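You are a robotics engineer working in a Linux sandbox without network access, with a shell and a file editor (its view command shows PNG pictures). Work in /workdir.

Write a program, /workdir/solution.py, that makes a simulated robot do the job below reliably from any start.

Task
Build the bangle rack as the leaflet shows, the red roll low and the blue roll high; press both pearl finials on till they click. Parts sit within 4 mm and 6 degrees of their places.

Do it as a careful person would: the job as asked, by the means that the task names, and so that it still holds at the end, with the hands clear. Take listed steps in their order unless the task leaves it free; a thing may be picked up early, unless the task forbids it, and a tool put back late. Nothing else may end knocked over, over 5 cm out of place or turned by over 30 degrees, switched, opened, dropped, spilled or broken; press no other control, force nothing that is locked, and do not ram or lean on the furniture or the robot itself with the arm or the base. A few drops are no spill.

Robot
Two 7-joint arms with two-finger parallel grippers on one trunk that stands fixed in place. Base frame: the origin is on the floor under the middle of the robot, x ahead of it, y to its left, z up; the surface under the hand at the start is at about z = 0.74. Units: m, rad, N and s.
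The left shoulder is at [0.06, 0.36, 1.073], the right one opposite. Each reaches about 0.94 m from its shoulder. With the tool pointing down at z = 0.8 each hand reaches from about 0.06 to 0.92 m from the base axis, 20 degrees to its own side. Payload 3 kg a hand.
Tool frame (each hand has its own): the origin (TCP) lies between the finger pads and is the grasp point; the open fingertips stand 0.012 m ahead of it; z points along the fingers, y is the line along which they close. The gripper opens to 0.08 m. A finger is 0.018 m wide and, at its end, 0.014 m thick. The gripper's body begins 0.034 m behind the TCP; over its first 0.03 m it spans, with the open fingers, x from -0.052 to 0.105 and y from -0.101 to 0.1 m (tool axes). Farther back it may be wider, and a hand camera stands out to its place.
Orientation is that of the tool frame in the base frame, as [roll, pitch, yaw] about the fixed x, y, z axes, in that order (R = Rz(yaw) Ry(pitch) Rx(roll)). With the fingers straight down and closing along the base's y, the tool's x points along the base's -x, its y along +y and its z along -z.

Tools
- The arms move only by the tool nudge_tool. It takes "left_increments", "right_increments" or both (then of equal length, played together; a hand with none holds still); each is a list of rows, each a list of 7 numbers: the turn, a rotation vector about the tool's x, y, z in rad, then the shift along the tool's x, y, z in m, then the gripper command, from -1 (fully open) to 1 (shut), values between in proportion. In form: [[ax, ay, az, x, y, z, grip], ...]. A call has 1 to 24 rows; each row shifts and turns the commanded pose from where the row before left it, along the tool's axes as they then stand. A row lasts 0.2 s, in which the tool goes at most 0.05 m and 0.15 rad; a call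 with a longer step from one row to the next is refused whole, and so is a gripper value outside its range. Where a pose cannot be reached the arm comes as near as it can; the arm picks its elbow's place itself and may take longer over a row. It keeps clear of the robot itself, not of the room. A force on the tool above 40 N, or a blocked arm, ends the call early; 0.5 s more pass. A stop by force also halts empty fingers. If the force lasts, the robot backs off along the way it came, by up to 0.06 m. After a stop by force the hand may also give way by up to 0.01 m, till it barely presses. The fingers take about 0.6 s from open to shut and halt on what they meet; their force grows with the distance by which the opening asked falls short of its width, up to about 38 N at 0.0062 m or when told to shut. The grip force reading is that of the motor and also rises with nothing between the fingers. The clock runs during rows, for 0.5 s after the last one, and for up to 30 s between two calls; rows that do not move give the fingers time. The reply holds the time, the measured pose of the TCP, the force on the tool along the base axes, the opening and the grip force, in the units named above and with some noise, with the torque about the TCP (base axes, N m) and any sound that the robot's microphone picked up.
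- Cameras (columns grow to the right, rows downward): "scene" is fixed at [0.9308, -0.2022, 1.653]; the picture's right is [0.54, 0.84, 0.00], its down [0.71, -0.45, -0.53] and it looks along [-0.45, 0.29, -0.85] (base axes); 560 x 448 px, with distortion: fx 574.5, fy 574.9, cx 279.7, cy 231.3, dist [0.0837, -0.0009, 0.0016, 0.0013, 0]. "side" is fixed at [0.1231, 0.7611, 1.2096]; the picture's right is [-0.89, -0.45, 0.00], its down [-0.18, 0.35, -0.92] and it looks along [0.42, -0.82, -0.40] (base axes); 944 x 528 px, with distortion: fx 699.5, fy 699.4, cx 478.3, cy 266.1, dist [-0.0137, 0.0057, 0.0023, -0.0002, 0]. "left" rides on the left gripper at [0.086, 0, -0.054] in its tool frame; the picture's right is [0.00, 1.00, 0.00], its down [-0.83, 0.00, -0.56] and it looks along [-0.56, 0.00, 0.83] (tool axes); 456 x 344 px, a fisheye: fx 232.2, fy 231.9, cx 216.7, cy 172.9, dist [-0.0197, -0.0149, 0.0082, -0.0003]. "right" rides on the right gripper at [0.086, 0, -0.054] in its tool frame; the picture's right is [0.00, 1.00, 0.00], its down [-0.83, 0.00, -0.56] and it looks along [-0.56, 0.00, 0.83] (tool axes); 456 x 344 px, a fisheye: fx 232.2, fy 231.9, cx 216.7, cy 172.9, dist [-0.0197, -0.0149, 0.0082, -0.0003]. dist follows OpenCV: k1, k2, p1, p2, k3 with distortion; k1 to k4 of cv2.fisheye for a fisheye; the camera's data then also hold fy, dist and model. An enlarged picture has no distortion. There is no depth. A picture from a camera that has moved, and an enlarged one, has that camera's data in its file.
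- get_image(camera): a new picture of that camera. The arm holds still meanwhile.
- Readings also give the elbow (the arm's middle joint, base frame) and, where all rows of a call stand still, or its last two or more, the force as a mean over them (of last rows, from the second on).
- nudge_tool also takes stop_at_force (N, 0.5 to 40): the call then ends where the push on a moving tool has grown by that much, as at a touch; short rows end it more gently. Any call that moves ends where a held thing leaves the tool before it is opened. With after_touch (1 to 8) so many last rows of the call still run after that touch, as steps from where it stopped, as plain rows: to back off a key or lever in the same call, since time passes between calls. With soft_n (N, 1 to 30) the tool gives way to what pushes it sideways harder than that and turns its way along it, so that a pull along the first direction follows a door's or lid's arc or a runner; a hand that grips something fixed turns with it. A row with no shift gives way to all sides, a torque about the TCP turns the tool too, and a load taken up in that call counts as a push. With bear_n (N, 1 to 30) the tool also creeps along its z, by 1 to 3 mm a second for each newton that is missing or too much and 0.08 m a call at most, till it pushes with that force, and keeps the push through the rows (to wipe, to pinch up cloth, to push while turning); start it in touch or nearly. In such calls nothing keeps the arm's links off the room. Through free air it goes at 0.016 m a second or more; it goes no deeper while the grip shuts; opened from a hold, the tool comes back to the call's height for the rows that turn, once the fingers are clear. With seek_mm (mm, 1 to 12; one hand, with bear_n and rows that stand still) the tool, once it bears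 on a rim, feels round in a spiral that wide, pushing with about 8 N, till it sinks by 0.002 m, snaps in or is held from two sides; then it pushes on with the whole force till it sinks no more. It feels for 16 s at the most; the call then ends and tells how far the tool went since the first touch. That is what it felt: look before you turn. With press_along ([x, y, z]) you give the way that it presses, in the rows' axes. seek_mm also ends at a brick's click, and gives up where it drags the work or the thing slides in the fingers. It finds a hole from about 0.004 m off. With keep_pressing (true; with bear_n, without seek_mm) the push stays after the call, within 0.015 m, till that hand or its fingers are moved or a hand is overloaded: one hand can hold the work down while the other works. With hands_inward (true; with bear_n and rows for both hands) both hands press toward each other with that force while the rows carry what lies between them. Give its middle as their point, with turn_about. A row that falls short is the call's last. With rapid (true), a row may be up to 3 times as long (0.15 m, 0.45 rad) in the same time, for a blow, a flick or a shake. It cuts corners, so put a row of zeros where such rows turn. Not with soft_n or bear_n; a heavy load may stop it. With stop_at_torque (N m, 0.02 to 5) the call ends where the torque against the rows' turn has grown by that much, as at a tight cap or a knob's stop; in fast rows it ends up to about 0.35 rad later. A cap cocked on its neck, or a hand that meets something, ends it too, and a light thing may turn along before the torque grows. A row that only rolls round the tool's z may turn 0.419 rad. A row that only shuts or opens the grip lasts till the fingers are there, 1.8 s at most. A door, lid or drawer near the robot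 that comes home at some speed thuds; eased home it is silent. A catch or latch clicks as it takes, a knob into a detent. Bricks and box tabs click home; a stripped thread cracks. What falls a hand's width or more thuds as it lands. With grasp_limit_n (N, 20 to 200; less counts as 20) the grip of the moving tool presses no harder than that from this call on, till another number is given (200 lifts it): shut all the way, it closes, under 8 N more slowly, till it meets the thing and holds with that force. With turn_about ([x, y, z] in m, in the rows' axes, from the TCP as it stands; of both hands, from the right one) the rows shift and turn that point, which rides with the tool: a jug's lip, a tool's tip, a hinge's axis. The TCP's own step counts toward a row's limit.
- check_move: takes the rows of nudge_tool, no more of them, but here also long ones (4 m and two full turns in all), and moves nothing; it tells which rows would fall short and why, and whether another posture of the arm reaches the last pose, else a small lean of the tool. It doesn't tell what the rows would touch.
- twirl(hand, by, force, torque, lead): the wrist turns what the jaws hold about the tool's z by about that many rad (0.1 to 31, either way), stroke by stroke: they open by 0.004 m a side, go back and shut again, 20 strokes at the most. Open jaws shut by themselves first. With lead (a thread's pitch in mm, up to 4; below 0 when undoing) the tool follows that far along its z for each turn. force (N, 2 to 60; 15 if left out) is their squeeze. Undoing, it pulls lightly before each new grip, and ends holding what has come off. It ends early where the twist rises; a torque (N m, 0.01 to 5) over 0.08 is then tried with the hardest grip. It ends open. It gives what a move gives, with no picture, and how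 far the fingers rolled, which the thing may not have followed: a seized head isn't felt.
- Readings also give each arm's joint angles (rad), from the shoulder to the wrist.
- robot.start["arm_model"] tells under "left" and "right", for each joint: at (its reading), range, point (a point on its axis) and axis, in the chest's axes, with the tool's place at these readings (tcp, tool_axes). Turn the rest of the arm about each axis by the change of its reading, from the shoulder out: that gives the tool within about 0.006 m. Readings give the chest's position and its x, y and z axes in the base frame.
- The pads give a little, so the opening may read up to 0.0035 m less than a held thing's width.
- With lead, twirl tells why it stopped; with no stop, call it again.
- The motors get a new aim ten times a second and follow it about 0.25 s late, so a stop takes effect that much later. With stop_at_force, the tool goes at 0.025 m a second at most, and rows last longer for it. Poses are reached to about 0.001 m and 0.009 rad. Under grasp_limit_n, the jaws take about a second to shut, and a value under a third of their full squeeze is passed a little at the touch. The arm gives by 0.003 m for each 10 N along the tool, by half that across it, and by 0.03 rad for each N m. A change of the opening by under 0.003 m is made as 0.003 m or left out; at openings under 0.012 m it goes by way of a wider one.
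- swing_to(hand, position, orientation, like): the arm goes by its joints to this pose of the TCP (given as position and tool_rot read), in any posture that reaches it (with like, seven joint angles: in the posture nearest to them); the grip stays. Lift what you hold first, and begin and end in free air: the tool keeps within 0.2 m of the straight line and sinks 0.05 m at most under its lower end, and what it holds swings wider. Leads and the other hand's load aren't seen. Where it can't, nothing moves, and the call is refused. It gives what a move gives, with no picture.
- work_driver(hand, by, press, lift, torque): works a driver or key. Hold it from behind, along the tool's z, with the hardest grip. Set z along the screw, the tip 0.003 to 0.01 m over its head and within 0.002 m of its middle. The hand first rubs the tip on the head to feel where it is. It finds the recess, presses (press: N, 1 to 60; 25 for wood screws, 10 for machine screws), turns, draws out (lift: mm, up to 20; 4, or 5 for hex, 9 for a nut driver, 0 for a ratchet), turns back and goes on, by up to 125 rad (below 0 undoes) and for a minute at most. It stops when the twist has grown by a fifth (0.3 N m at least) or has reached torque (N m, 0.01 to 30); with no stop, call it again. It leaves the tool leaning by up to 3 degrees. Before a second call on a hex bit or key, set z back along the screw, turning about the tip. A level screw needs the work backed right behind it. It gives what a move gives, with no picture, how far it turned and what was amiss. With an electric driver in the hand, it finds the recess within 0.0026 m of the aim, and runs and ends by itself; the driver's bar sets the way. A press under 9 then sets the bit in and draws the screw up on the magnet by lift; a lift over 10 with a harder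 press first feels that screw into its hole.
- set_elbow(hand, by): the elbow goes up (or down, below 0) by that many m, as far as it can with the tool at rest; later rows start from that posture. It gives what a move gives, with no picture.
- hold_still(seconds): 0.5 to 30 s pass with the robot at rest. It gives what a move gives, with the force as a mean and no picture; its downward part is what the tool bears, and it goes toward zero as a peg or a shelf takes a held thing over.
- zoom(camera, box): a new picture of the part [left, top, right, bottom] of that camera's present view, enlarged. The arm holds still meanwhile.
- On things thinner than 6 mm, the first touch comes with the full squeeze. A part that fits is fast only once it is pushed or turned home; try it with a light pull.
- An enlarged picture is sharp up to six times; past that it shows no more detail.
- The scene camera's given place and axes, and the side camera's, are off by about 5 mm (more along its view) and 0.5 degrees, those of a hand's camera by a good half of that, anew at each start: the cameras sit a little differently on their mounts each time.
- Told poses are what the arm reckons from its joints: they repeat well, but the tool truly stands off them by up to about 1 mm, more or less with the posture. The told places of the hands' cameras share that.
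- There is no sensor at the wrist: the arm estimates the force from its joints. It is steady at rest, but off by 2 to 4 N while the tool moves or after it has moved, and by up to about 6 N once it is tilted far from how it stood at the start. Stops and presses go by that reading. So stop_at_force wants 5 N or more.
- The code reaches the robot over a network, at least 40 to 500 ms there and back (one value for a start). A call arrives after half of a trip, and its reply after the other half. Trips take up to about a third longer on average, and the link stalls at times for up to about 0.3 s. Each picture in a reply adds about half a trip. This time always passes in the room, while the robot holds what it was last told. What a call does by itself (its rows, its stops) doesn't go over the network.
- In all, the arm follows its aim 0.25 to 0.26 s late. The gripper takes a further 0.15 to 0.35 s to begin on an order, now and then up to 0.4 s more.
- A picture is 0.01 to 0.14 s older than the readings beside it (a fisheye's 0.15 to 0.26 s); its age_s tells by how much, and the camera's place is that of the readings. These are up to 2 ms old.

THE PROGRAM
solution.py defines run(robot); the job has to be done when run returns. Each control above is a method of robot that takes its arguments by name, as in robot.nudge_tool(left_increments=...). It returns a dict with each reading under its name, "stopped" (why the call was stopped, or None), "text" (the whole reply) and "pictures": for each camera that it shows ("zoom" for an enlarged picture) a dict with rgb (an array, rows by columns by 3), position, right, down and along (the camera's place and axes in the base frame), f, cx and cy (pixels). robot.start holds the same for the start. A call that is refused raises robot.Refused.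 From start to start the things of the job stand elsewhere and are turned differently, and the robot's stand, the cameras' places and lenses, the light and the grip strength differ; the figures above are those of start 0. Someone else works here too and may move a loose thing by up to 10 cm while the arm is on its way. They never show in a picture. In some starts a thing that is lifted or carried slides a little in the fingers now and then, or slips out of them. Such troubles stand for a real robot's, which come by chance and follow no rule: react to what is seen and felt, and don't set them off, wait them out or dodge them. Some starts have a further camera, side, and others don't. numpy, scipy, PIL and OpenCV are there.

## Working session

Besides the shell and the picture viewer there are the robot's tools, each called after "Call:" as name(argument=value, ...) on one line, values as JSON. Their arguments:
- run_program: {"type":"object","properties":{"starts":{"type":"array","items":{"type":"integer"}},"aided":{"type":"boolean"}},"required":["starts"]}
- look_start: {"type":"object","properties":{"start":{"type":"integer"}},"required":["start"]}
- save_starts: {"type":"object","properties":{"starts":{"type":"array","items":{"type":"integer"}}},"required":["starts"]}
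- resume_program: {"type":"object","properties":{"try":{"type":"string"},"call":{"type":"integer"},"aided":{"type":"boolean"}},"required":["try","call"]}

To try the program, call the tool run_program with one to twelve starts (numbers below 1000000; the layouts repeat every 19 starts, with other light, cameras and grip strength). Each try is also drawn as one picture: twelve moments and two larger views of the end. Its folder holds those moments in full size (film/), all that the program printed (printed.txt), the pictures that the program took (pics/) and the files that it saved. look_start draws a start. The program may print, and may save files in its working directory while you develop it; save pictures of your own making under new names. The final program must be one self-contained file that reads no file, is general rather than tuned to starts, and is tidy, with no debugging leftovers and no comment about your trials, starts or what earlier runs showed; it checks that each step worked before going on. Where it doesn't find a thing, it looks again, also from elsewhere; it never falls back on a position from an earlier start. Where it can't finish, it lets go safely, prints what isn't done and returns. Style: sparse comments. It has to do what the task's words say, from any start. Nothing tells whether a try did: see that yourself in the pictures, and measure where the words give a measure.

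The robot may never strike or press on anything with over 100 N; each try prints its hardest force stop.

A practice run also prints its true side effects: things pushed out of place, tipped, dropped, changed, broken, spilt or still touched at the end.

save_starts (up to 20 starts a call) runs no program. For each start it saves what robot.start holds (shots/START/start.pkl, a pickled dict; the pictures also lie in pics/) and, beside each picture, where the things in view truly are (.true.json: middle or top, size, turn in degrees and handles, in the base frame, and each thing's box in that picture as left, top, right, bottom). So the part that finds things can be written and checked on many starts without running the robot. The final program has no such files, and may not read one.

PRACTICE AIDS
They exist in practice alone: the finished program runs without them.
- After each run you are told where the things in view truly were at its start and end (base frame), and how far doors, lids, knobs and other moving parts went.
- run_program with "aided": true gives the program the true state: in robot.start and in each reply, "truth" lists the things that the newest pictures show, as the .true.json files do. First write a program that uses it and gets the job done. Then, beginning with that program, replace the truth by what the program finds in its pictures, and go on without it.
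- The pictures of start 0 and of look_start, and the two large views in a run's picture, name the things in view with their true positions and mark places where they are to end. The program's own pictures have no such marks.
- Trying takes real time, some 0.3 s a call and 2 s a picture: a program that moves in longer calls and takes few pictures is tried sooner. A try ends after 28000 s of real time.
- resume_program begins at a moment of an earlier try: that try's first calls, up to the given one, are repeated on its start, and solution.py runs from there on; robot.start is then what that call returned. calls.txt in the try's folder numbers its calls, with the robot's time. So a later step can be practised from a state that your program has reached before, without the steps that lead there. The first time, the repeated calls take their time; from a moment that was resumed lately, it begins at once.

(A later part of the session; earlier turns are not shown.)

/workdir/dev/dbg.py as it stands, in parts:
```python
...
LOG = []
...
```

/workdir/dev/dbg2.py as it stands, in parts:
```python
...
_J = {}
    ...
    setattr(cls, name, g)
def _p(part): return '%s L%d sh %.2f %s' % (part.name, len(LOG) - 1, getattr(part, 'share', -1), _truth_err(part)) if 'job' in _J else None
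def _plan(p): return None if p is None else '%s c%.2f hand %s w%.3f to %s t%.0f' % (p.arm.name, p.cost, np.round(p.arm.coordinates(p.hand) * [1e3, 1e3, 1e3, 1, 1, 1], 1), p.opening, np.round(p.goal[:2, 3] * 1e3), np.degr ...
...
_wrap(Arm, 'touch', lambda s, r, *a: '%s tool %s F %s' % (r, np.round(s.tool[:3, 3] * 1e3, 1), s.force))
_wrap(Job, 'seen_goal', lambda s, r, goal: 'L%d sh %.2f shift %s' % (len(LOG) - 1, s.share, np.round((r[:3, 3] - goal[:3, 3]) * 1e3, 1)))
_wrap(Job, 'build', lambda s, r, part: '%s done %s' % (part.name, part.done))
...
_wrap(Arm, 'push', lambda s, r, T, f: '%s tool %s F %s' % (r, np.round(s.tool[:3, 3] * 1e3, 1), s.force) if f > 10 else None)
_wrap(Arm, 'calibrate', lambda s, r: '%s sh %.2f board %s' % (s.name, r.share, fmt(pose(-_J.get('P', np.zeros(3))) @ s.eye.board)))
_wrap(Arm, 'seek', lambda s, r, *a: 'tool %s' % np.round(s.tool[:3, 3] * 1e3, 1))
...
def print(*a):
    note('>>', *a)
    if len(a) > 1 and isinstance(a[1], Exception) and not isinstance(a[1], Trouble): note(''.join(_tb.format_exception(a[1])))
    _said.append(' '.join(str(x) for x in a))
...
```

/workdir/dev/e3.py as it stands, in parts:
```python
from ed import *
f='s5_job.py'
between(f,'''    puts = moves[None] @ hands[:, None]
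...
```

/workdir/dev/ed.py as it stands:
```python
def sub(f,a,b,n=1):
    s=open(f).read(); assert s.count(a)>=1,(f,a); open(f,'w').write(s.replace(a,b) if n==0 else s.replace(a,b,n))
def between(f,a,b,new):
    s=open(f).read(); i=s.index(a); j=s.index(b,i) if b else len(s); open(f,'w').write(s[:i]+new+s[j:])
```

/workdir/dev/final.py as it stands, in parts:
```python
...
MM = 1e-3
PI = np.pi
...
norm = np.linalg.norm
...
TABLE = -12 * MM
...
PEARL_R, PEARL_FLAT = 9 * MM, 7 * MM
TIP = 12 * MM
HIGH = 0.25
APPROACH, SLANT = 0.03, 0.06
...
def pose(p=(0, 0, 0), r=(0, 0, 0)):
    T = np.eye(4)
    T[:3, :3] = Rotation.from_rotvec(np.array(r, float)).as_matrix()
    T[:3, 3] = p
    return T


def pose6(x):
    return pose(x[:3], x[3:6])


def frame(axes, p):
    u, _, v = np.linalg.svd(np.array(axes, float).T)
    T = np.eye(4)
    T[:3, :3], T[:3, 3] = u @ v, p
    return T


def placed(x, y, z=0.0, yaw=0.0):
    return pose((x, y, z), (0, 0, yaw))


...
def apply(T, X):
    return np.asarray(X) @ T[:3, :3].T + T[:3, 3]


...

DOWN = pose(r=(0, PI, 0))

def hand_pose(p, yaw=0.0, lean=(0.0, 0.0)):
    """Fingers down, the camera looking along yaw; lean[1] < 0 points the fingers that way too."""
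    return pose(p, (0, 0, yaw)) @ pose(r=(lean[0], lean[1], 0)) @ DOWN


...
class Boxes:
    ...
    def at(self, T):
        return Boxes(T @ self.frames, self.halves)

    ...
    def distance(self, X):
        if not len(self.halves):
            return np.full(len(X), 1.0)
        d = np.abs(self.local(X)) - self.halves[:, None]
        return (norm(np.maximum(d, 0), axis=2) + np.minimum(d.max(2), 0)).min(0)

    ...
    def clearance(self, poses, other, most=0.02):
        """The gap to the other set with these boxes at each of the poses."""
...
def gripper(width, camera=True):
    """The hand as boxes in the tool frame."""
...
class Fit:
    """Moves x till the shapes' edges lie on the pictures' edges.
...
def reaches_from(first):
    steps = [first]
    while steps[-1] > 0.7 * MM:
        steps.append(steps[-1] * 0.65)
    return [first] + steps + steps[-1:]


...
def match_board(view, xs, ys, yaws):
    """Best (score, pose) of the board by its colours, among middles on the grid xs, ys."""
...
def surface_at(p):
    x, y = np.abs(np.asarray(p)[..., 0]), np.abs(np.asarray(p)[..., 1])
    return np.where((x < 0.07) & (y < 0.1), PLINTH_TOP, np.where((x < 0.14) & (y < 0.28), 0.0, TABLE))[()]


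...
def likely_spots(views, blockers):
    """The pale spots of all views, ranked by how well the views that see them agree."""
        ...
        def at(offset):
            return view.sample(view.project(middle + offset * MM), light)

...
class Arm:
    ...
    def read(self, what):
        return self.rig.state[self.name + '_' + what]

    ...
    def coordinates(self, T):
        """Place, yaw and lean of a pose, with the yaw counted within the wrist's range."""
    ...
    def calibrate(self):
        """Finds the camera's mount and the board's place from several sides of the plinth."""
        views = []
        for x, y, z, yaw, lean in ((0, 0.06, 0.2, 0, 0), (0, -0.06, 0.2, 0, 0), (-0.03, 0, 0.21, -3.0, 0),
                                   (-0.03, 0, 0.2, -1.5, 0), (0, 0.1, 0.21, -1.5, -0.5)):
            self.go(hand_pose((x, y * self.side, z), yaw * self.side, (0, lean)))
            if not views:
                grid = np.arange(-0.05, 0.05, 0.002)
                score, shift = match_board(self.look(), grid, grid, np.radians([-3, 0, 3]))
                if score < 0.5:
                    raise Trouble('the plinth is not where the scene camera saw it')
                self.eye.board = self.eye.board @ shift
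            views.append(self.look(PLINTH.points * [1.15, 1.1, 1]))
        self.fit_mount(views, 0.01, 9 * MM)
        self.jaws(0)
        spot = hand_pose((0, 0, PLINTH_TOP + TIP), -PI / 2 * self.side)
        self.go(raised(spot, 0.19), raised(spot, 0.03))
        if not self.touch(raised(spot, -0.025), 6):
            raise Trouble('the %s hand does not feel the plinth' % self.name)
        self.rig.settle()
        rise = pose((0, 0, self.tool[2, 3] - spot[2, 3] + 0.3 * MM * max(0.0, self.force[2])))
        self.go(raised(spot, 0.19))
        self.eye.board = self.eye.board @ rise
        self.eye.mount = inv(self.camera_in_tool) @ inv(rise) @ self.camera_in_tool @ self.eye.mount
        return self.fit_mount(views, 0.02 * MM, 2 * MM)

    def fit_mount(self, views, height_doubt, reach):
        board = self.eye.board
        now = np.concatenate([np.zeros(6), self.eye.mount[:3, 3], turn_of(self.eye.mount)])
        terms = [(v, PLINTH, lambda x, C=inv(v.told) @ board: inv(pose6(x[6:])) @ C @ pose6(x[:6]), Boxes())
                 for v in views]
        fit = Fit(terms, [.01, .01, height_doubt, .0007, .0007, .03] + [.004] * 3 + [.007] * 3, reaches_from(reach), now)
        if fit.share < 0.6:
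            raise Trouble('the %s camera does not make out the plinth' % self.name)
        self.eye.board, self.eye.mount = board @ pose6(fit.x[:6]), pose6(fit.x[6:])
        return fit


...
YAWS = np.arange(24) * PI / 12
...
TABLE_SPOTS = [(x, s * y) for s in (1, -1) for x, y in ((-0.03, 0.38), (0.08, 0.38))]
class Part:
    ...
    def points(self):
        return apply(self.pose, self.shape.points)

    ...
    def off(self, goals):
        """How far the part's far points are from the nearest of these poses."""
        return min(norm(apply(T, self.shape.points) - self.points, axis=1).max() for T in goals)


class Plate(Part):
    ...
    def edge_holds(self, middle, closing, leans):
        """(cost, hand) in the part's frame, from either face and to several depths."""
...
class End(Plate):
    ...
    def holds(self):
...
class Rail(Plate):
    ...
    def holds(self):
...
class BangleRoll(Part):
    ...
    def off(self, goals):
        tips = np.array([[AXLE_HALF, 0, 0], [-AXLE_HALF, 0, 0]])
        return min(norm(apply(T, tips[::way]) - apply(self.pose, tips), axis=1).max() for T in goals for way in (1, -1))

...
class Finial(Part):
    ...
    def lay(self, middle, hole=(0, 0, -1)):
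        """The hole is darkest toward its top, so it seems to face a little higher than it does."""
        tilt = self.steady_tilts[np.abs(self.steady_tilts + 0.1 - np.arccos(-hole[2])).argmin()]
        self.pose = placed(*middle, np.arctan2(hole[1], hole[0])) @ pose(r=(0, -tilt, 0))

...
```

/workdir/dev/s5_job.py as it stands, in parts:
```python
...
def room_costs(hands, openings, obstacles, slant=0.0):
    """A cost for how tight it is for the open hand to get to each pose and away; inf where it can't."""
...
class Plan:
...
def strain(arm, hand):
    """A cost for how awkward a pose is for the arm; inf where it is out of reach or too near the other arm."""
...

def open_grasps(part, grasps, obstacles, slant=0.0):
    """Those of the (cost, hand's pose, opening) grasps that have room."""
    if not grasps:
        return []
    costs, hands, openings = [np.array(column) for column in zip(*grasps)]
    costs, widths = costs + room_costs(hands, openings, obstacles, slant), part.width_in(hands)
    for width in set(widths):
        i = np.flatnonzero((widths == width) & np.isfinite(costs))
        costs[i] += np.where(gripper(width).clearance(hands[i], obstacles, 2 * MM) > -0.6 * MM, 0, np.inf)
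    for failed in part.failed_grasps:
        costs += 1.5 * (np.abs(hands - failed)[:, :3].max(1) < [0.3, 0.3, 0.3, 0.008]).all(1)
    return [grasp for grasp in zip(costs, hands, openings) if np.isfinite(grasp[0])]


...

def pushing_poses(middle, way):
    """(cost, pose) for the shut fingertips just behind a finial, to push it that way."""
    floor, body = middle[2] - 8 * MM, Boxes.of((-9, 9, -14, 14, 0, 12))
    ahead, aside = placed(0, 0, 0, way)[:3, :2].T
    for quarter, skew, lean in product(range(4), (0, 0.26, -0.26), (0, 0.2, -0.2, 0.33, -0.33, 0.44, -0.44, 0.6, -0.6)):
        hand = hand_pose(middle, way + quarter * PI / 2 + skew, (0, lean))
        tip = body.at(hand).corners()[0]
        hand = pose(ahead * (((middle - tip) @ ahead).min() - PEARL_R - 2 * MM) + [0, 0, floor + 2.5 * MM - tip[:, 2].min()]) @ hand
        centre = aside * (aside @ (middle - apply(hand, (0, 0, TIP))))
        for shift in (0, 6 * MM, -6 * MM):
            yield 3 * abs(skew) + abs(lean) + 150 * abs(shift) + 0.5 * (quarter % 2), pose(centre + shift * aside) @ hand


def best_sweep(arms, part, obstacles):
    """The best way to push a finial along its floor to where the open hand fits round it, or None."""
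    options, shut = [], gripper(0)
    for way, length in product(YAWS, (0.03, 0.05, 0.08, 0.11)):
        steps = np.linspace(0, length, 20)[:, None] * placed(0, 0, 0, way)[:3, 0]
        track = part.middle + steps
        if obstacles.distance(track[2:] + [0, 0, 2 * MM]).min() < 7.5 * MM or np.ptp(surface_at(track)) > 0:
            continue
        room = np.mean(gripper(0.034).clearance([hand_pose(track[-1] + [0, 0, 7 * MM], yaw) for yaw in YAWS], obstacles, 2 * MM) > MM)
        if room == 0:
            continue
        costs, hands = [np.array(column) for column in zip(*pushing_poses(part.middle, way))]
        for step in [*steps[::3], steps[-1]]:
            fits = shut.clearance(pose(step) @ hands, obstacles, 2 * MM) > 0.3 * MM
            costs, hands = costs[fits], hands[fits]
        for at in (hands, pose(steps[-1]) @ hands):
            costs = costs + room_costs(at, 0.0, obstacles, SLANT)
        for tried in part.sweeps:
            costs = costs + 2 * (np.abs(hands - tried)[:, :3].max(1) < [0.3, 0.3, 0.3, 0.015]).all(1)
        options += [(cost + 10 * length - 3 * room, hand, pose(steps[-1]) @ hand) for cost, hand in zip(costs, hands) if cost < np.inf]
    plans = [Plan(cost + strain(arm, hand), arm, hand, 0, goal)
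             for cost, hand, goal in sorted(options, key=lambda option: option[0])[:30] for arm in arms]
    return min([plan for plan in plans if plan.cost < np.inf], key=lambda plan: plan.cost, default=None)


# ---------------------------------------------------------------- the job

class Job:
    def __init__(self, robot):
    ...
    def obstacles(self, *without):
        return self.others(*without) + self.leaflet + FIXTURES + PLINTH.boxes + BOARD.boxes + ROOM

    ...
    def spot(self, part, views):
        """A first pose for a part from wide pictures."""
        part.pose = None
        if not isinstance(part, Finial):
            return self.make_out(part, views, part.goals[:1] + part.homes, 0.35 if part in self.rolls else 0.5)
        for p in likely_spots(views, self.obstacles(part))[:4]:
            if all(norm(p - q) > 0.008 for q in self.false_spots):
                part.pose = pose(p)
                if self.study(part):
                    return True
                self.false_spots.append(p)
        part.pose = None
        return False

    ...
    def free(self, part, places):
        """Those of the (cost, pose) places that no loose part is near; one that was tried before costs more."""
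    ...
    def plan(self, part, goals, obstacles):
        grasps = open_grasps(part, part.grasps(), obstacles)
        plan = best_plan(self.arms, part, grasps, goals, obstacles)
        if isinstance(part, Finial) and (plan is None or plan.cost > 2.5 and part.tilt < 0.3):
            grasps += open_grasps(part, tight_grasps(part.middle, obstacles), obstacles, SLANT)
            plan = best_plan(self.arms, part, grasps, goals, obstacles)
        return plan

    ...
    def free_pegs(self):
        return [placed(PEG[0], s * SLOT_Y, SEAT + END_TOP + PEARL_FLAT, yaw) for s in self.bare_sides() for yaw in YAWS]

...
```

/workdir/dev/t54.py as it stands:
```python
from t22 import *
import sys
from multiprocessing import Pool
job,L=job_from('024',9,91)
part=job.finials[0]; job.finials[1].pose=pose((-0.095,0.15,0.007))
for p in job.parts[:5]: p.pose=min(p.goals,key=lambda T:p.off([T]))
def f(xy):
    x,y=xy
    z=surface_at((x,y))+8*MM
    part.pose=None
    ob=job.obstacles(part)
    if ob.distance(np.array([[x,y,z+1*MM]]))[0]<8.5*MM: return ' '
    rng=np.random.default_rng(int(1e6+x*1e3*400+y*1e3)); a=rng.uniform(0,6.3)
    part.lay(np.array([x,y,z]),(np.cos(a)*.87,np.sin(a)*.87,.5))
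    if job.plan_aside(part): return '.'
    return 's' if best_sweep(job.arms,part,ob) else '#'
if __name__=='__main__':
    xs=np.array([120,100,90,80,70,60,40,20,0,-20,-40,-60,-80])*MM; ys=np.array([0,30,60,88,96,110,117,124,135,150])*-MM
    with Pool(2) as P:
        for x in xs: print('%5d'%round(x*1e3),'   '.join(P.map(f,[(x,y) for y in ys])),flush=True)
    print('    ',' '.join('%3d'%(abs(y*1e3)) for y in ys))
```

```bash
cd /workdir/dev; cat > e4.py <<'EOF'
from ed import *
f='s5_job.py'
sub(f,'''        for p in likely_spots(views, self.obstacles(part))[:4]:
''','''        pegs = [T[:3, 3] for T in self.free_pegs() if norm(T[:2, 3] - part.last[:2]) < 0.04]
        for p in pegs + likely_spots(views, self.obstacles(part))[:4]:
''')
EOF
python3 e4.py; cd ../runs; grep -B5 -A8 -E '>>.*(was stopped)' 025_start12/notes.txt | cut -c1-200; grep -B3 -A12 sweep 025_start18/notes.txt | cut -c1-200
```

```text
#94 take finial left c0.96 hand [102.8  36.2  13.3  -0.5   0.    0. ] w0.034 to [ 50. 390.] t0
#101 t165 confirm finial L23 sh -1.00 est [103.   37.    8.3] err [-0.  -0.   0.3] yaw 31.0 tilt 0
#103 t170 touch False tool [102.6  37.3  13.1] F [ 0.1 -0.7 -0.7]
#107 t174 check_hold finial L24 sh 0.96 est [103.7  36.6  38.4] err [ 0.7 -0.4 -0.6] yaw 32.0 tilt 1 tool [102.5  37.1  43.5] F [ 0.2 -0.4 -0.1] w 0.0166 grip [-1.3  0.2  5.1]
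   #108 nudge_tool ['heard: thud', 'stopped in row 21 (left hand): the held thing left the tool; the commanded pose is now the measured one']
>> trouble: the left hand was stopped: stopped in row 21 (left hand): the held thing left the tool; the commanded pose is now the measured one
#110 t181 recover 
#114 t185 study_finial False finial L25 sh 0.96 est [-220.1  223.3   -4. ] err [-257.1  -98.7    0. ] yaw -130.0 tilt 143 hole 0.0 cpu2.7
      hole n2 tilt 143 dark 3.187 h 9.9 miss 0.2
#122 t201 study_finial True finial L27 sh 0.96 est [ 38.  320.8  -2.1] err [ 1.  -1.2  1.9] yaw -130.0 tilt 143 hole 143.0
#122 t201 spot True finial L27 sh 0.96 est [ 38.  320.8  -2.1] err [ 1.  -1.2  1.9] yaw -130.0 tilt 143 cpu3.2
#122 t201 clear_ahead  cpu6.9
#132 t219 study True left end L29 sh 0.97 est [ 45.6 149.4  70.8] err [ 0.6 -0.6  0.8] yaw -90.0 tilt 0 off 85.0
#132 take left end left c0.56 hand [ 67.6 149.5 103.8  -0.   -0.   -0.2] w0.030 to [ 0. 75.] t0
--
#352 take finial left c6.71 hand [ 43.  324.3   4.5   0.6   0.    0.7] w0.034 to [ 50. 390.] t78
#358 t574 confirm finial L75 sh 0.96 est [ 38.1 321.7  -2.1] err [ 1.1 -0.3  1.9] yaw -130.0 tilt 143
#360 t578 touch False tool [ 43.3 325.5   5.4] F [ 0.4 -1.1 -2.1]
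#364 t582 check_hold finial L76 sh 0.96 est [ 37.5 322.9  26.1] err [ 1.5 -0.1 -1.9] yaw -138.0 tilt 144 tool [ 42.6 326.2  35.2] F [-0.2 -1.8 -2.7] w 0.0166 grip [-1.5  0.1 10.7]
   #365 nudge_tool ['stopped in row 24 (left hand): the held thing left the tool; the commanded pose is now the measured one']
>> trouble: the left hand was stopped: stopped in row 24 (left hand): the held thing left the tool; the commanded pose is now the measured one
#367 t591 recover 
#371 t598 study_finial False finial L77 sh 0.96 est [-220.   239.2   -4. ] err [-266.  -152.8    0. ] yaw -26.0 tilt 80 hole 0.0 cpu2.8
      hole n2 tilt 99 dark 1.000 h 9.4 miss 0.3
      hole n3 tilt 99 dark 1.787 h 9.0 miss 0.5
#384 t623 study_finial True finial L80 sh 0.96 est [ 47.2 391.8  -3. ] err [ 1.2 -0.2  1. ] yaw -26.0 tilt 80 hole 78.0
#384 t623 spot True finial L80 sh 0.96 est [ 47.2 391.8  -3. ] err [ 1.2 -0.2  1. ] yaw -26.0 tilt 80 cpu3.5
#384 take finial left c1.00 hand [ 46.9 385.9   3.6  -1.6  -0.    0.7] w0.034 to [ 50. 390.] t11
#388 t629 confirm finial L81 sh 0.96 est [ 47.6 390.7  -3. ] err [ 1.6 -1.3  1. ] yaw -26.0 tilt 80
--
#681 take finial right c8.67 hand [  64.6 -151.5   33.    -0.3    0.     0.7] w0.034 to [ -30. -350.] t120
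#687 t1097 confirm finial L134 sh 1.00 est [  60.3 -150.4   26.5] err [ 1.3 -0.4  2.5] yaw 113.0 tilt 163
#690 t1107 touch False tool [  67.  -151.6   34.8] F [ 0.6  0.4 -0.4]
#694 t1112 check_hold finial L135 sh 1.00 est [  99.2 -160.1   70.6] err [ 1.2 -0.1  0.6] yaw 116.0 tilt 156 tool [ 105.7 -162.1   78.6] F [-1.5  1.1  0.3] w 0.0168 grip [-0.4  0.1 10.5]
   #695 nudge_tool ['stopped in row 20 (right hand): the held thing left the tool; the commanded pose is now the measured one']
>> trouble: the right hand was stopped: stopped in row 20 (right hand): the held thing left the tool; the commanded pose is now the measured one
#697 t1120 recover 
#705 t1131 study_finial False finial L137 sh 1.00 est [-220.1 -271.7   -4. ] err [-241.1   92.3   -1. ] yaw -164.0 tilt 77 hole 0.0
      hole n2 tilt 75 dark 1.000 h 9.9 miss 0.1
      hole n3 tilt 100 dark 1.475 h 9.2 miss 0.4
#720 t1156 study_finial True finial L140 sh 1.00 est [  21.5 -364.6   -2.8] err [ 0.5 -0.6  0.2] yaw -164.0 tilt 77 hole 78.0
#720 t1156 spot True finial L140 sh 1.00 est [  21.5 -364.6   -2.8] err [ 0.5 -0.6  0.2] yaw -164.0 tilt 77
#720 take finial right c0.99 hand [  20.3 -358.8    3.8    1.8    0.     0.7] w0.034 to [ -30. -350.] t11
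#724 t1164 confirm finial L141 sh 1.00 est [  21.2 -363.8   -2.8] err [0.2 0.2 0.2] yaw -164.0 tilt 77
#602 t876 spot True finial L118 sh 0.89 est [  -8.6 -145.9    8.4] err [ 0.4 -0.9  0.4] yaw -114.0 tilt 0
#607 t892 touch False tool [ -19.4 -129.4   17.7] F [2.2 0.3 1. ]
#611 t898 touch True tool [ -12.8 -155.    17.7] F [1.  0.4 1.1]
#612 t899 sweep True finial L118 sh 0.89 est [  -2.  -172.     8.4] err [ 1.  -3.   0.4] yaw -119.0 tilt 0
      hole n2 tilt 70 dark 0.000 h 8.0 miss 0.4
#622 t912 study_finial True finial L120 sh 0.89 est [  -3.3 -169.     8. ] err [-0.3 -0.   0. ] yaw -119.0 tilt 0 hole 0.0
#622 take finial right c0.79 hand [  -3.3 -169.    13.3    1.     0.     0. ] w0.034 to [ 60. -75.] t0
#628 t920 confirm finial L121 sh 0.89 est [  -3.5 -169.5    8. ] err [-0.5 -0.5  0. ] yaw -119.0 tilt 0
#630 t924 touch False tool [  -3.9 -169.8   13.1] F [ 0.6 -0.3  0.4]
#634 t927 check_hold finial L122 sh 1.00 est [  -3.6 -168.9   38.5] err [ 0.4  0.1 -0.5] yaw -120.0 tilt 1 tool [  -3.9 -169.6   43.6] F [ 0.8 -1.   0.4] w 0.0172 grip [-0.8  0.2  5. ]
#636 t933 bring [ 60. -75. 144.] [   0.    0. 1571.]
#638 t934 check_hold finial L123 sh 1.00 est [ 59.8 -75.2 165.6] err [-0.2 -0.2 -0.4] yaw -30.0 tilt 1 tool [ 60.8 -75.4 170.7] F [ 0.1  0.8 -0.7] w 0.0172 grip [-0.9  0.3  5.1]
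#639 t934 seen_goal L124 sh 0.86 shift [ 0.1 -0.  -0.1]
#643 t940 touch True tool [ 61.5 -74.7 151. ] F [1.8 0.7 0.9]
#645 t941 check_hold finial L125 sh 1.00 est [ 60.7 -74.4 146.1] err [ 0.7 -0.4  0.1] yaw -30.0 tilt 1 tool [ 61.5 -74.6 151.1] F [1.8 0.7 0.5] w 0.0172 grip [-0.7  0.2  5. ]
   #647 nudge_tool ['heard: snap']
```

```bash
cd /workdir/dev; grep -n 'share = \|\.share =\|self.share' s4_parts.py s5_job.py; awk 'length>120{print FILENAME":"FNR": "length": "$0}' s1_geom.py s2_see.py s2b_find.py s3_arm.py s4_parts.py s5_job.py; python3 -m pyflakes final.py 2>&1 | head
```

```text
s4_parts.py:60:        self.share = fit.share
s4_parts.py:80:            self.pose, self.share = max(fits, key=merit).pose, max(fits, key=merit).share
s4_parts.py:98:        self.share = fit.share
s4_parts.py:282:        self.share = fit.share
s5_job.py:495:        self.share = fit.share
s1_geom.py:152: 124:         m, n = np.nonzero(norm(np.maximum(np.abs(t) - other.halves[:, None], 0), axis=2) < norm(self.halves, axis=1) + most)
s2b_find.py:102: 123:         inner, mid, outer = [at(ways[:, None] * depth + ring * r).mean(2) for depth, r in ((6.3, 1), (6.3, 2.2), (7, 4.8))]
s2b_find.py:161: 121:     image is 1 where it shows the colour, -1 where not and 0 where that tells nothing; lines holds the edges' directions.
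s2b_find.py:259: 121:     return [frame(axes.T, place - axes @ middle) for axes, place, s in zip(R, p, score) if s > max(0.03, 0.7 * score[0])]
s3_arm.py:50: 124:             if norm(miss) < 0.5 * MM and (q > self.low).all() and (q < self.high).all() and q[3] > 0.65 and abs(q[4]) < 1.6:
s3_arm.py:219: 121:         return all(q is not None and q[5] > 0.2 for q in joints) and np.abs(np.diff(joints, axis=0)).max(initial=0) < 0.7
s3_arm.py:357: 121:         fit = Fit(terms, [.01, .01, height_doubt, .0007, .0007, .03] + [.004] * 3 + [.007] * 3, reaches_from(reach), now)
s4_parts.py:69: 131:             return fit.count * (fit.share - 0.3) * np.exp(-2 * norm(fit.pose[:3, 3] - self.last)) * (1 if fit in expected else 0.9)
s4_parts.py:73: 135:         fits = expected + [self.fit(prepared, T @ pose((x, 0, 0)), self.sigma, 6 * MM, blockers) for T in guesses for x in self.shifts]
s4_parts.py:126: 129:             holds.append((cost + 2, frame([np.cross(across, up), across, up], middle) @ hand_pose((0, 0, height), 0, (0, lean))))
s4_parts.py:137: 127:         lays = [pose(r=(0, PI / 2, 0)) @ placed(0, 0, 0, face * PI / 2) @ pose(-self.shape.points.mean(0)) for face in (1, -1)]
s4_parts.py:190: 130:                 holds += [(cost + 20 * abs(x), hand) for cost, hand in self.edge_holds((x, 0, 0.014), (0, 0, 1), (-0.25, 0, 0.4))]
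s4_parts.py:210: 121:     spins = [pose(r=(0, 0, yaw)) @ pose(r=(spin, 0, 0)) for yaw in (0, PI) for spin in np.radians(np.arange(-80, 81, 5))]
s5_job.py:8: 126:     steps += [(up, slant + APPROACH) for up in (0, 0.04, 0.1)] + [(up, slant) for up in (0.003, *np.arange(0.02, HIGH, 0.04))]
s5_job.py:132: 132:         hand = pose(ahead * (((middle - tip) @ ahead).min() - PEARL_R - 2 * MM) + [0, 0, floor + 2.5 * MM - tip[:, 2].min()]) @ hand
s5_job.py:135: 121:             yield 3 * abs(skew) + abs(lean) + 150 * abs(shift) + 0.5 * (quarter % 2), pose(centre + shift * aside) @ hand
s5_job.py:146: 134:         room = np.mean(gripper(0.034).clearance([hand_pose(track[-1] + [0, 0, 7 * MM], yaw) for yaw in YAWS], obstacles, 2 * MM) > MM)
s5_job.py:157: 135:         options += [(cost + 10 * length - 3 * room, hand, pose(steps[-1]) @ hand) for cost, hand in zip(costs, hands) if cost < np.inf]
s5_job.py:237: 128:         score, T = match_board(view, np.arange(0.3, 0.8, 0.004), np.arange(-0.3, 0.3, 0.004), np.radians(np.arange(-40, 41, 4)))
s5_job.py:390: 129:         if len(sightings) < 2 or any(f.pose is not None and part.off([f.pose]) < 12 * MM for f in self.finials if f is not part):
s5_job.py:401: 123:         """A last look before the grasp. It is passed over where it has failed once at a place that closer looks upheld."""
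s5_job.py:448: 121:         """Carries the held part over the best (cost, pose) goal of the first choice that it can, and gives that pose."""
s5_job.py:473: 122:         choices.append(self.free(part, [(0, placed(x, y, TABLE, yaw) @ as_held) for x, y in TABLE_SPOTS for yaw in YAWS]))
s5_job.py:551: 124:             costs += 2 * (norm(poses[:, :3, 3] - rest[:3, 3], axis=1) < 0.05) * (np.abs(poses[:, 2, 2] - rest[2, 2]) < 0.01)
python3.13: No module named pyflakes
```

```bash
cd /workdir/dev; cat > e5.py <<'EOF'
from ed import *
f='s1_geom.py'
sub(f,'''        m, n = np.nonzero(norm(np.maximum(np.abs(t) - other.halves[:, None], 0), axis=2) < norm(self.halves, axis=1) + most)
''','''        to_middles = norm(np.maximum(np.abs(t) - other.halves[:, None], 0), axis=2)
        m, n = np.nonzero(to_middles < norm(self.halves, axis=1) + most)
''')
f='s2b_find.py'
sub(f,'''        inner, mid, outer = [at(ways[:, None] * depth + ring * r).mean(2) for depth, r in ((6.3, 1), (6.3, 2.2), (7, 4.8))]
''','''        inner, mid, outer = [at(ways[:, None] * depth + ring * radius).mean(2)
                             for depth, radius in ((6.3, 1), (6.3, 2.2), (7, 4.8))]
''')
sub(f,'''    image is 1 where it shows the colour, -1 where not and 0 where that tells nothing; lines holds the edges' directions.
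''','''    image: 1 where it shows the colour, -1 where not and 0 where that tells nothing; lines: the edges' directions.
''')
sub(f,'''    return [frame(axes.T, place - axes @ middle) for axes, place, s in zip(R, p, score) if s > max(0.03, 0.7 * score[0])]
''','''    good = score > max(0.03, 0.7 * score[0])
    return [frame(axes.T, place - axes @ middle) for axes, place in zip(R[good], p[good])]
''')
f='s3_arm.py'
sub(f,'''            if norm(miss) < 0.5 * MM and (q > self.low).all() and (q < self.high).all() and q[3] > 0.65 and abs(q[4]) < 1.6:
''','''            in_range = (q > self.low).all() and (q < self.high).all() and q[3] > 0.65 and abs(q[4]) < 1.6
            if in_range and norm(miss) < 0.5 * MM:
''')
sub(f,'''        return all(q is not None and q[5] > 0.2 for q in joints) and np.abs(np.diff(joints, axis=0)).max(initial=0) < 0.7
''','''        return all(q is not None and q[5] > 0.2 for q in joints) and (np.abs(np.diff(joints, axis=0)) < 0.7).all()
''')
sub(f,'''        fit = Fit(terms, [.01, .01, height_doubt, .0007, .0007, .03] + [.004] * 3 + [.007] * 3, reaches_from(reach), now)
''','''        sigma = [0.01, 0.01, height_doubt, 0.0007, 0.0007, 0.03] + [0.004] * 3 + [0.007] * 3
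        fit = Fit(terms, sigma, reaches_from(reach), now)
''')
sub(f,'        return self.fit_mount(views, 0.02','        self.fit_mount(views, 0.02')
sub(f,'''pose6(fit.x[6:])
        return fit
''','''pose6(fit.x[6:])
''')
f='s4_parts.py'
sub(f,'''        self.share = fit.share
''','',0)
sub(f,"self.pose, self.share = max(fits, key=merit).pose, max(fits, key=merit).share","self.pose = max(fits, key=merit).pose")
sub(f,'''            return fit.count * (fit.share - 0.3) * np.exp(-2 * norm(fit.pose[:3, 3] - self.last)) * (1 if fit in expected else 0.9)
''','''            likelihood = np.exp(-2 * norm(fit.pose[:3, 3] - self.last)) * (1 if fit in expected else 0.9)
            return fit.count * (fit.share - 0.3) * likelihood
''')
sub(f,'''        fits = expected + [self.fit(prepared, T @ pose((x, 0, 0)), self.sigma, 6 * MM, blockers) for T in guesses for x in self.shifts]
''','''        shifted = [T @ pose((x, 0, 0)) for T in guesses for x in self.shifts]
        fits = expected + [self.fit(prepared, T, self.sigma, 6 * MM, blockers) for T in shifted]
''')
sub(f,'''            holds.append((cost + 2, frame([np.cross(across, up), across, up], middle) @ hand_pose((0, 0, height), 0, (0, lean))))
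''','''            on_face = frame([np.cross(across, up), across, up], middle)
            holds.append((cost + 2, on_face @ hand_pose((0, 0, height), 0, (0, lean))))
''')
sub(f,'''        lays = [pose(r=(0, PI / 2, 0)) @ placed(0, 0, 0, face * PI / 2) @ pose(-self.shape.points.mean(0)) for face in (1, -1)]
''','''        centred = pose(-self.shape.points.mean(0))
        lays = [pose(r=(0, PI / 2, 0)) @ placed(0, 0, 0, face * PI / 2) @ centred for face in (1, -1)]
''')
sub(f,'''                holds += [(cost + 20 * abs(x), hand) for cost, hand in self.edge_holds((x, 0, 0.014), (0, 0, 1), (-0.25, 0, 0.4))]
''','''                across = self.edge_holds((x, 0, 0.014), (0, 0, 1), (-0.25, 0, 0.4))
                holds += [(cost + 20 * abs(x), hand) for cost, hand in across]
''')
sub(f,'''    spins = [pose(r=(0, 0, yaw)) @ pose(r=(spin, 0, 0)) for yaw in (0, PI) for spin in np.radians(np.arange(-80, 81, 5))]
''','''    spins = [placed(0, 0, 0, yaw) @ pose(r=(spin, 0, 0)) for yaw in (0, PI) for spin in np.radians(range(-80, 81, 5))]
''')
f='s5_job.py'
sub(f,'''        self.share = fit.share
''','',0)
sub(f,'''    steps += [(up, slant + APPROACH) for up in (0, 0.04, 0.1)] + [(up, slant) for up in (0.003, *np.arange(0.02, HIGH, 0.04))]
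''','''    steps += [(up, slant + APPROACH) for up in (0, 0.04, 0.1)]
    steps += [(up, slant) for up in (0.003, *np.arange(0.02, HIGH, 0.04))]
''')
between(f,'def pushing_poses','''

# ---------------------------------------------------------------- the job''','''def pushing_poses(middle, way):
    """(cost, pose) for the shut fingertips just behind a finial, to push it that way."""
    ahead, aside, up = placed(0, 0, 0, way)[:3, :3].T
    leans = 0, 0.2, -0.2, 0.33, -0.33, 0.44, -0.44, 0.6, -0.6
    for quarter, skew, lean in product(range(4), (0, 0.26, -0.26), leans):
        hand = hand_pose(middle, way + quarter * PI / 2 + skew, (0, lean))
        to_middle = middle - apply(hand, list(product((-9, 9), (-14, 14), (0, 12))) * np.array(MM))
        behind = ahead * ((to_middle @ ahead).min() - PEARL_R - 2 * MM) + up * ((to_middle @ up).max() - 5.5 * MM)
        in_line = aside * (aside @ (middle - apply(hand, (0, 0, TIP))))
        for shift in (0, 6 * MM, -6 * MM):
            cost = 3 * abs(skew) + abs(lean) + 150 * abs(shift) + 0.5 * (quarter % 2)
            yield cost, pose(behind + in_line + shift * aside) @ hand


def best_sweep(arms, part, obstacles):
    """The best way to push a finial along its floor to where the open hand fits round it, or None."""
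    options = []
    for way, length in product(YAWS, (0.03, 0.05, 0.08, 0.11)):
        steps = np.linspace(0, length, 19)[:, None] * placed(0, 0, 0, way)[:3, 0]
        track = part.middle + steps
        if obstacles.distance(track[2:] + [0, 0, 2 * MM]).min() < 7.5 * MM or np.ptp(surface_at(track)) > 0:
            continue
        later_grasps = [hand_pose(track[-1] + [0, 0, 7 * MM], yaw) for yaw in YAWS]
        room = np.mean(gripper(0.034).clearance(later_grasps, obstacles, 2 * MM) > MM)
        if room == 0:
            continue
        costs, hands = columns(pushing_poses(part.middle, way))
        for step in steps[::3]:
            fits = gripper(0).clearance(pose(step) @ hands, obstacles, 2 * MM) > 0.3 * MM
            costs, hands = costs[fits], hands[fits]
        goals = pose(steps[-1]) @ hands
        costs += 10 * length - 3 * room + 2 * repeats(hands, part.sweeps, 0.015)
        costs += room_costs(hands, 0, obstacles, SLANT) + room_costs(goals, 0, obstacles, SLANT)
        options += zip(costs, hands, goals)
    plans = [Plan(cost + strain(arm, hand), arm, hand, 0, goal)
             for cost, hand, goal in sorted(options, key=lambda option: option[0])[:30] for arm in arms]
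    return min([plan for plan in plans if plan.cost < np.inf], key=lambda plan: plan.cost, default=None)
''')
sub(f,'''    for failed in part.failed_grasps:
        costs += 1.5 * (np.abs(hands - failed)[:, :3].max(1) < [0.3, 0.3, 0.3, 0.008]).all(1)
''','''    costs += 1.5 * repeats(hands, part.failed_grasps, 0.008)
''')
sub(f,'''def open_grasps(''','''def repeats(hands, earlier, within):
    """How many of the earlier poses each of these is like."""
    return sum((np.abs(hands - T)[:, :3].max(1) < [0.3, 0.3, 0.3, within]).all(1) for T in earlier)


def open_grasps(''')
import re
for g in ('s4_parts.py','s5_job.py'):
    s=open(g).read(); s=re.sub(r'\[np\.array\(column\) for column in zip\(\*(.*)\)\]',r'columns(\1)',s); open(g,'w').write(s)
sub('s1_geom.py','''DOWN = pose(''','''def columns(rows):
    return [np.array(column) for column in zip(*rows)]


DOWN = pose(''')
sub(f,'''        score, T = match_board(view, np.arange(0.3, 0.8, 0.004), np.arange(-0.3, 0.3, 0.004), np.radians(np.arange(-40, 41, 4)))
''','''        xs, ys, yaws = np.arange(0.3, 0.8, 0.004), np.arange(-0.3, 0.3, 0.004), np.radians(range(-40, 41, 4))
        score, T = match_board(view, xs, ys, yaws)
''')
sub(f,'''        if len(sightings) < 2 or any(f.pose is not None and part.off([f.pose]) < 12 * MM for f in self.finials if f is not part):
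''','''        taken = [other.pose for other in self.finials if other is not part and other.pose is not None]
        if len(sightings) < 2 or part.off(taken) < 12 * MM:
''')
sub(f,'''A last look before the grasp. It is passed over where it has failed once at a place that closer looks upheld.''','''A last look before the grasp; passed over where it has failed once at a place that closer looks upheld.''')
sub(f,'''Carries the held part over the best (cost, pose) goal of the first choice that it can, and gives that pose.''','''Carries the held part over the best (cost, pose) goal of the first choice that has one; gives that pose.''')
sub(f,'''        choices.append(self.free(part, [(0, placed(x, y, TABLE, yaw) @ as_held) for x, y in TABLE_SPOTS for yaw in YAWS]))
''','''        on_table = [(0, placed(x, y, TABLE, yaw) @ as_held) for x, y in TABLE_SPOTS for yaw in YAWS]
        choices.append(self.free(part, on_table))
''')
sub(f,'''            costs += 2 * (norm(poses[:, :3, 3] - rest[:3, 3], axis=1) < 0.05) * (np.abs(poses[:, 2, 2] - rest[2, 2]) < 0.01)
''','''            same_tilt = np.abs(poses[:, 2, 2] - rest[2, 2]) < 0.01
            costs += 2 * same_tilt * (norm(poses[:, :3, 3] - rest[:3, 3], axis=1) < 0.05)
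''')
f='dbg2.py'
sub(f,"'L%d sh %.2f shift %s' % (len(LOG) - 1, s.share,","'L%d sh %.2f shift %s' % (len(LOG) - 1, _J.get('sh', -1),")
sub(f,"getattr(part, 'share', -1)","_J.get('sh', -1)")
sub(f,"(s.name, r.share,","(s.name, _J.get('sh', -1),")
open(f,'a').write('''_fi = Fit.__init__
def _fi2(self, *a, **k):
    _fi(self, *a, **k); _J['sh'] = self.share
Fit.__init__ = _fi2
''')
EOF
python3 e5.py; sh mk.sh; awk 'length>120{print FILENAME":"FNR": "length": "$0}' final.py; grep -n "columns(" final.py; cat > t57.py <<'EOF'
from t54 import *
for p in [(0,-150,8),(-9,-153,7),(80,-150,8),(-9,-146,8)]:
    part.lay(np.array(p)*MM); t=time.time()
    sw=best_sweep(job.arms,part,job.obstacles(part))
    print(p, sw and (round(sw.cost,2),sw.arm.name,np.round(sw.arm.coordinates(sw.hand)*[1e3,1e3,1e3,1,1,1],2),np.round((sw.goal-sw.hand)[:2,3]*1e3)), '%.1fs'%(time.time()-t))
EOF
python3 t57.py
```

```text
97:def columns(rows):
1319:        costs, hands = columns(self.holds())
1590:    costs, hands, openings = columns(grasps)
1603:    costs, hands, openings = columns(grasps)
1604:    extras, goals = columns(goals)
1662:        costs, hands = columns(pushing_poses(part.middle, way))
(0, -150, 8) (np.float64(0.97), 'right', array([  -6.  , -130.49,   16.77,    1.57,   -0.  ,   -0.33]), array([ -0., -50.])) 0.9s
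(-9, -153, 7) (np.float64(-1.44), 'right', array([ -14.05, -134.15,   15.77,    1.83,   -0.  ,   -0.33]), array([ 21., -77.])) 1.4s
(80, -150, 8) (np.float64(-0.06), 'right', array([  85.11, -125.  ,   17.19,   -0.  ,    0.  ,    0.44]), array([ -0., -50.])) 1.1s
(-9, -146, 8) (np.float64(-0.75), 'right', array([ -19.75, -129.06,   17.19,    1.83,   -0.  ,   -0.44]), array([ 21., -77.])) 1.2s
```

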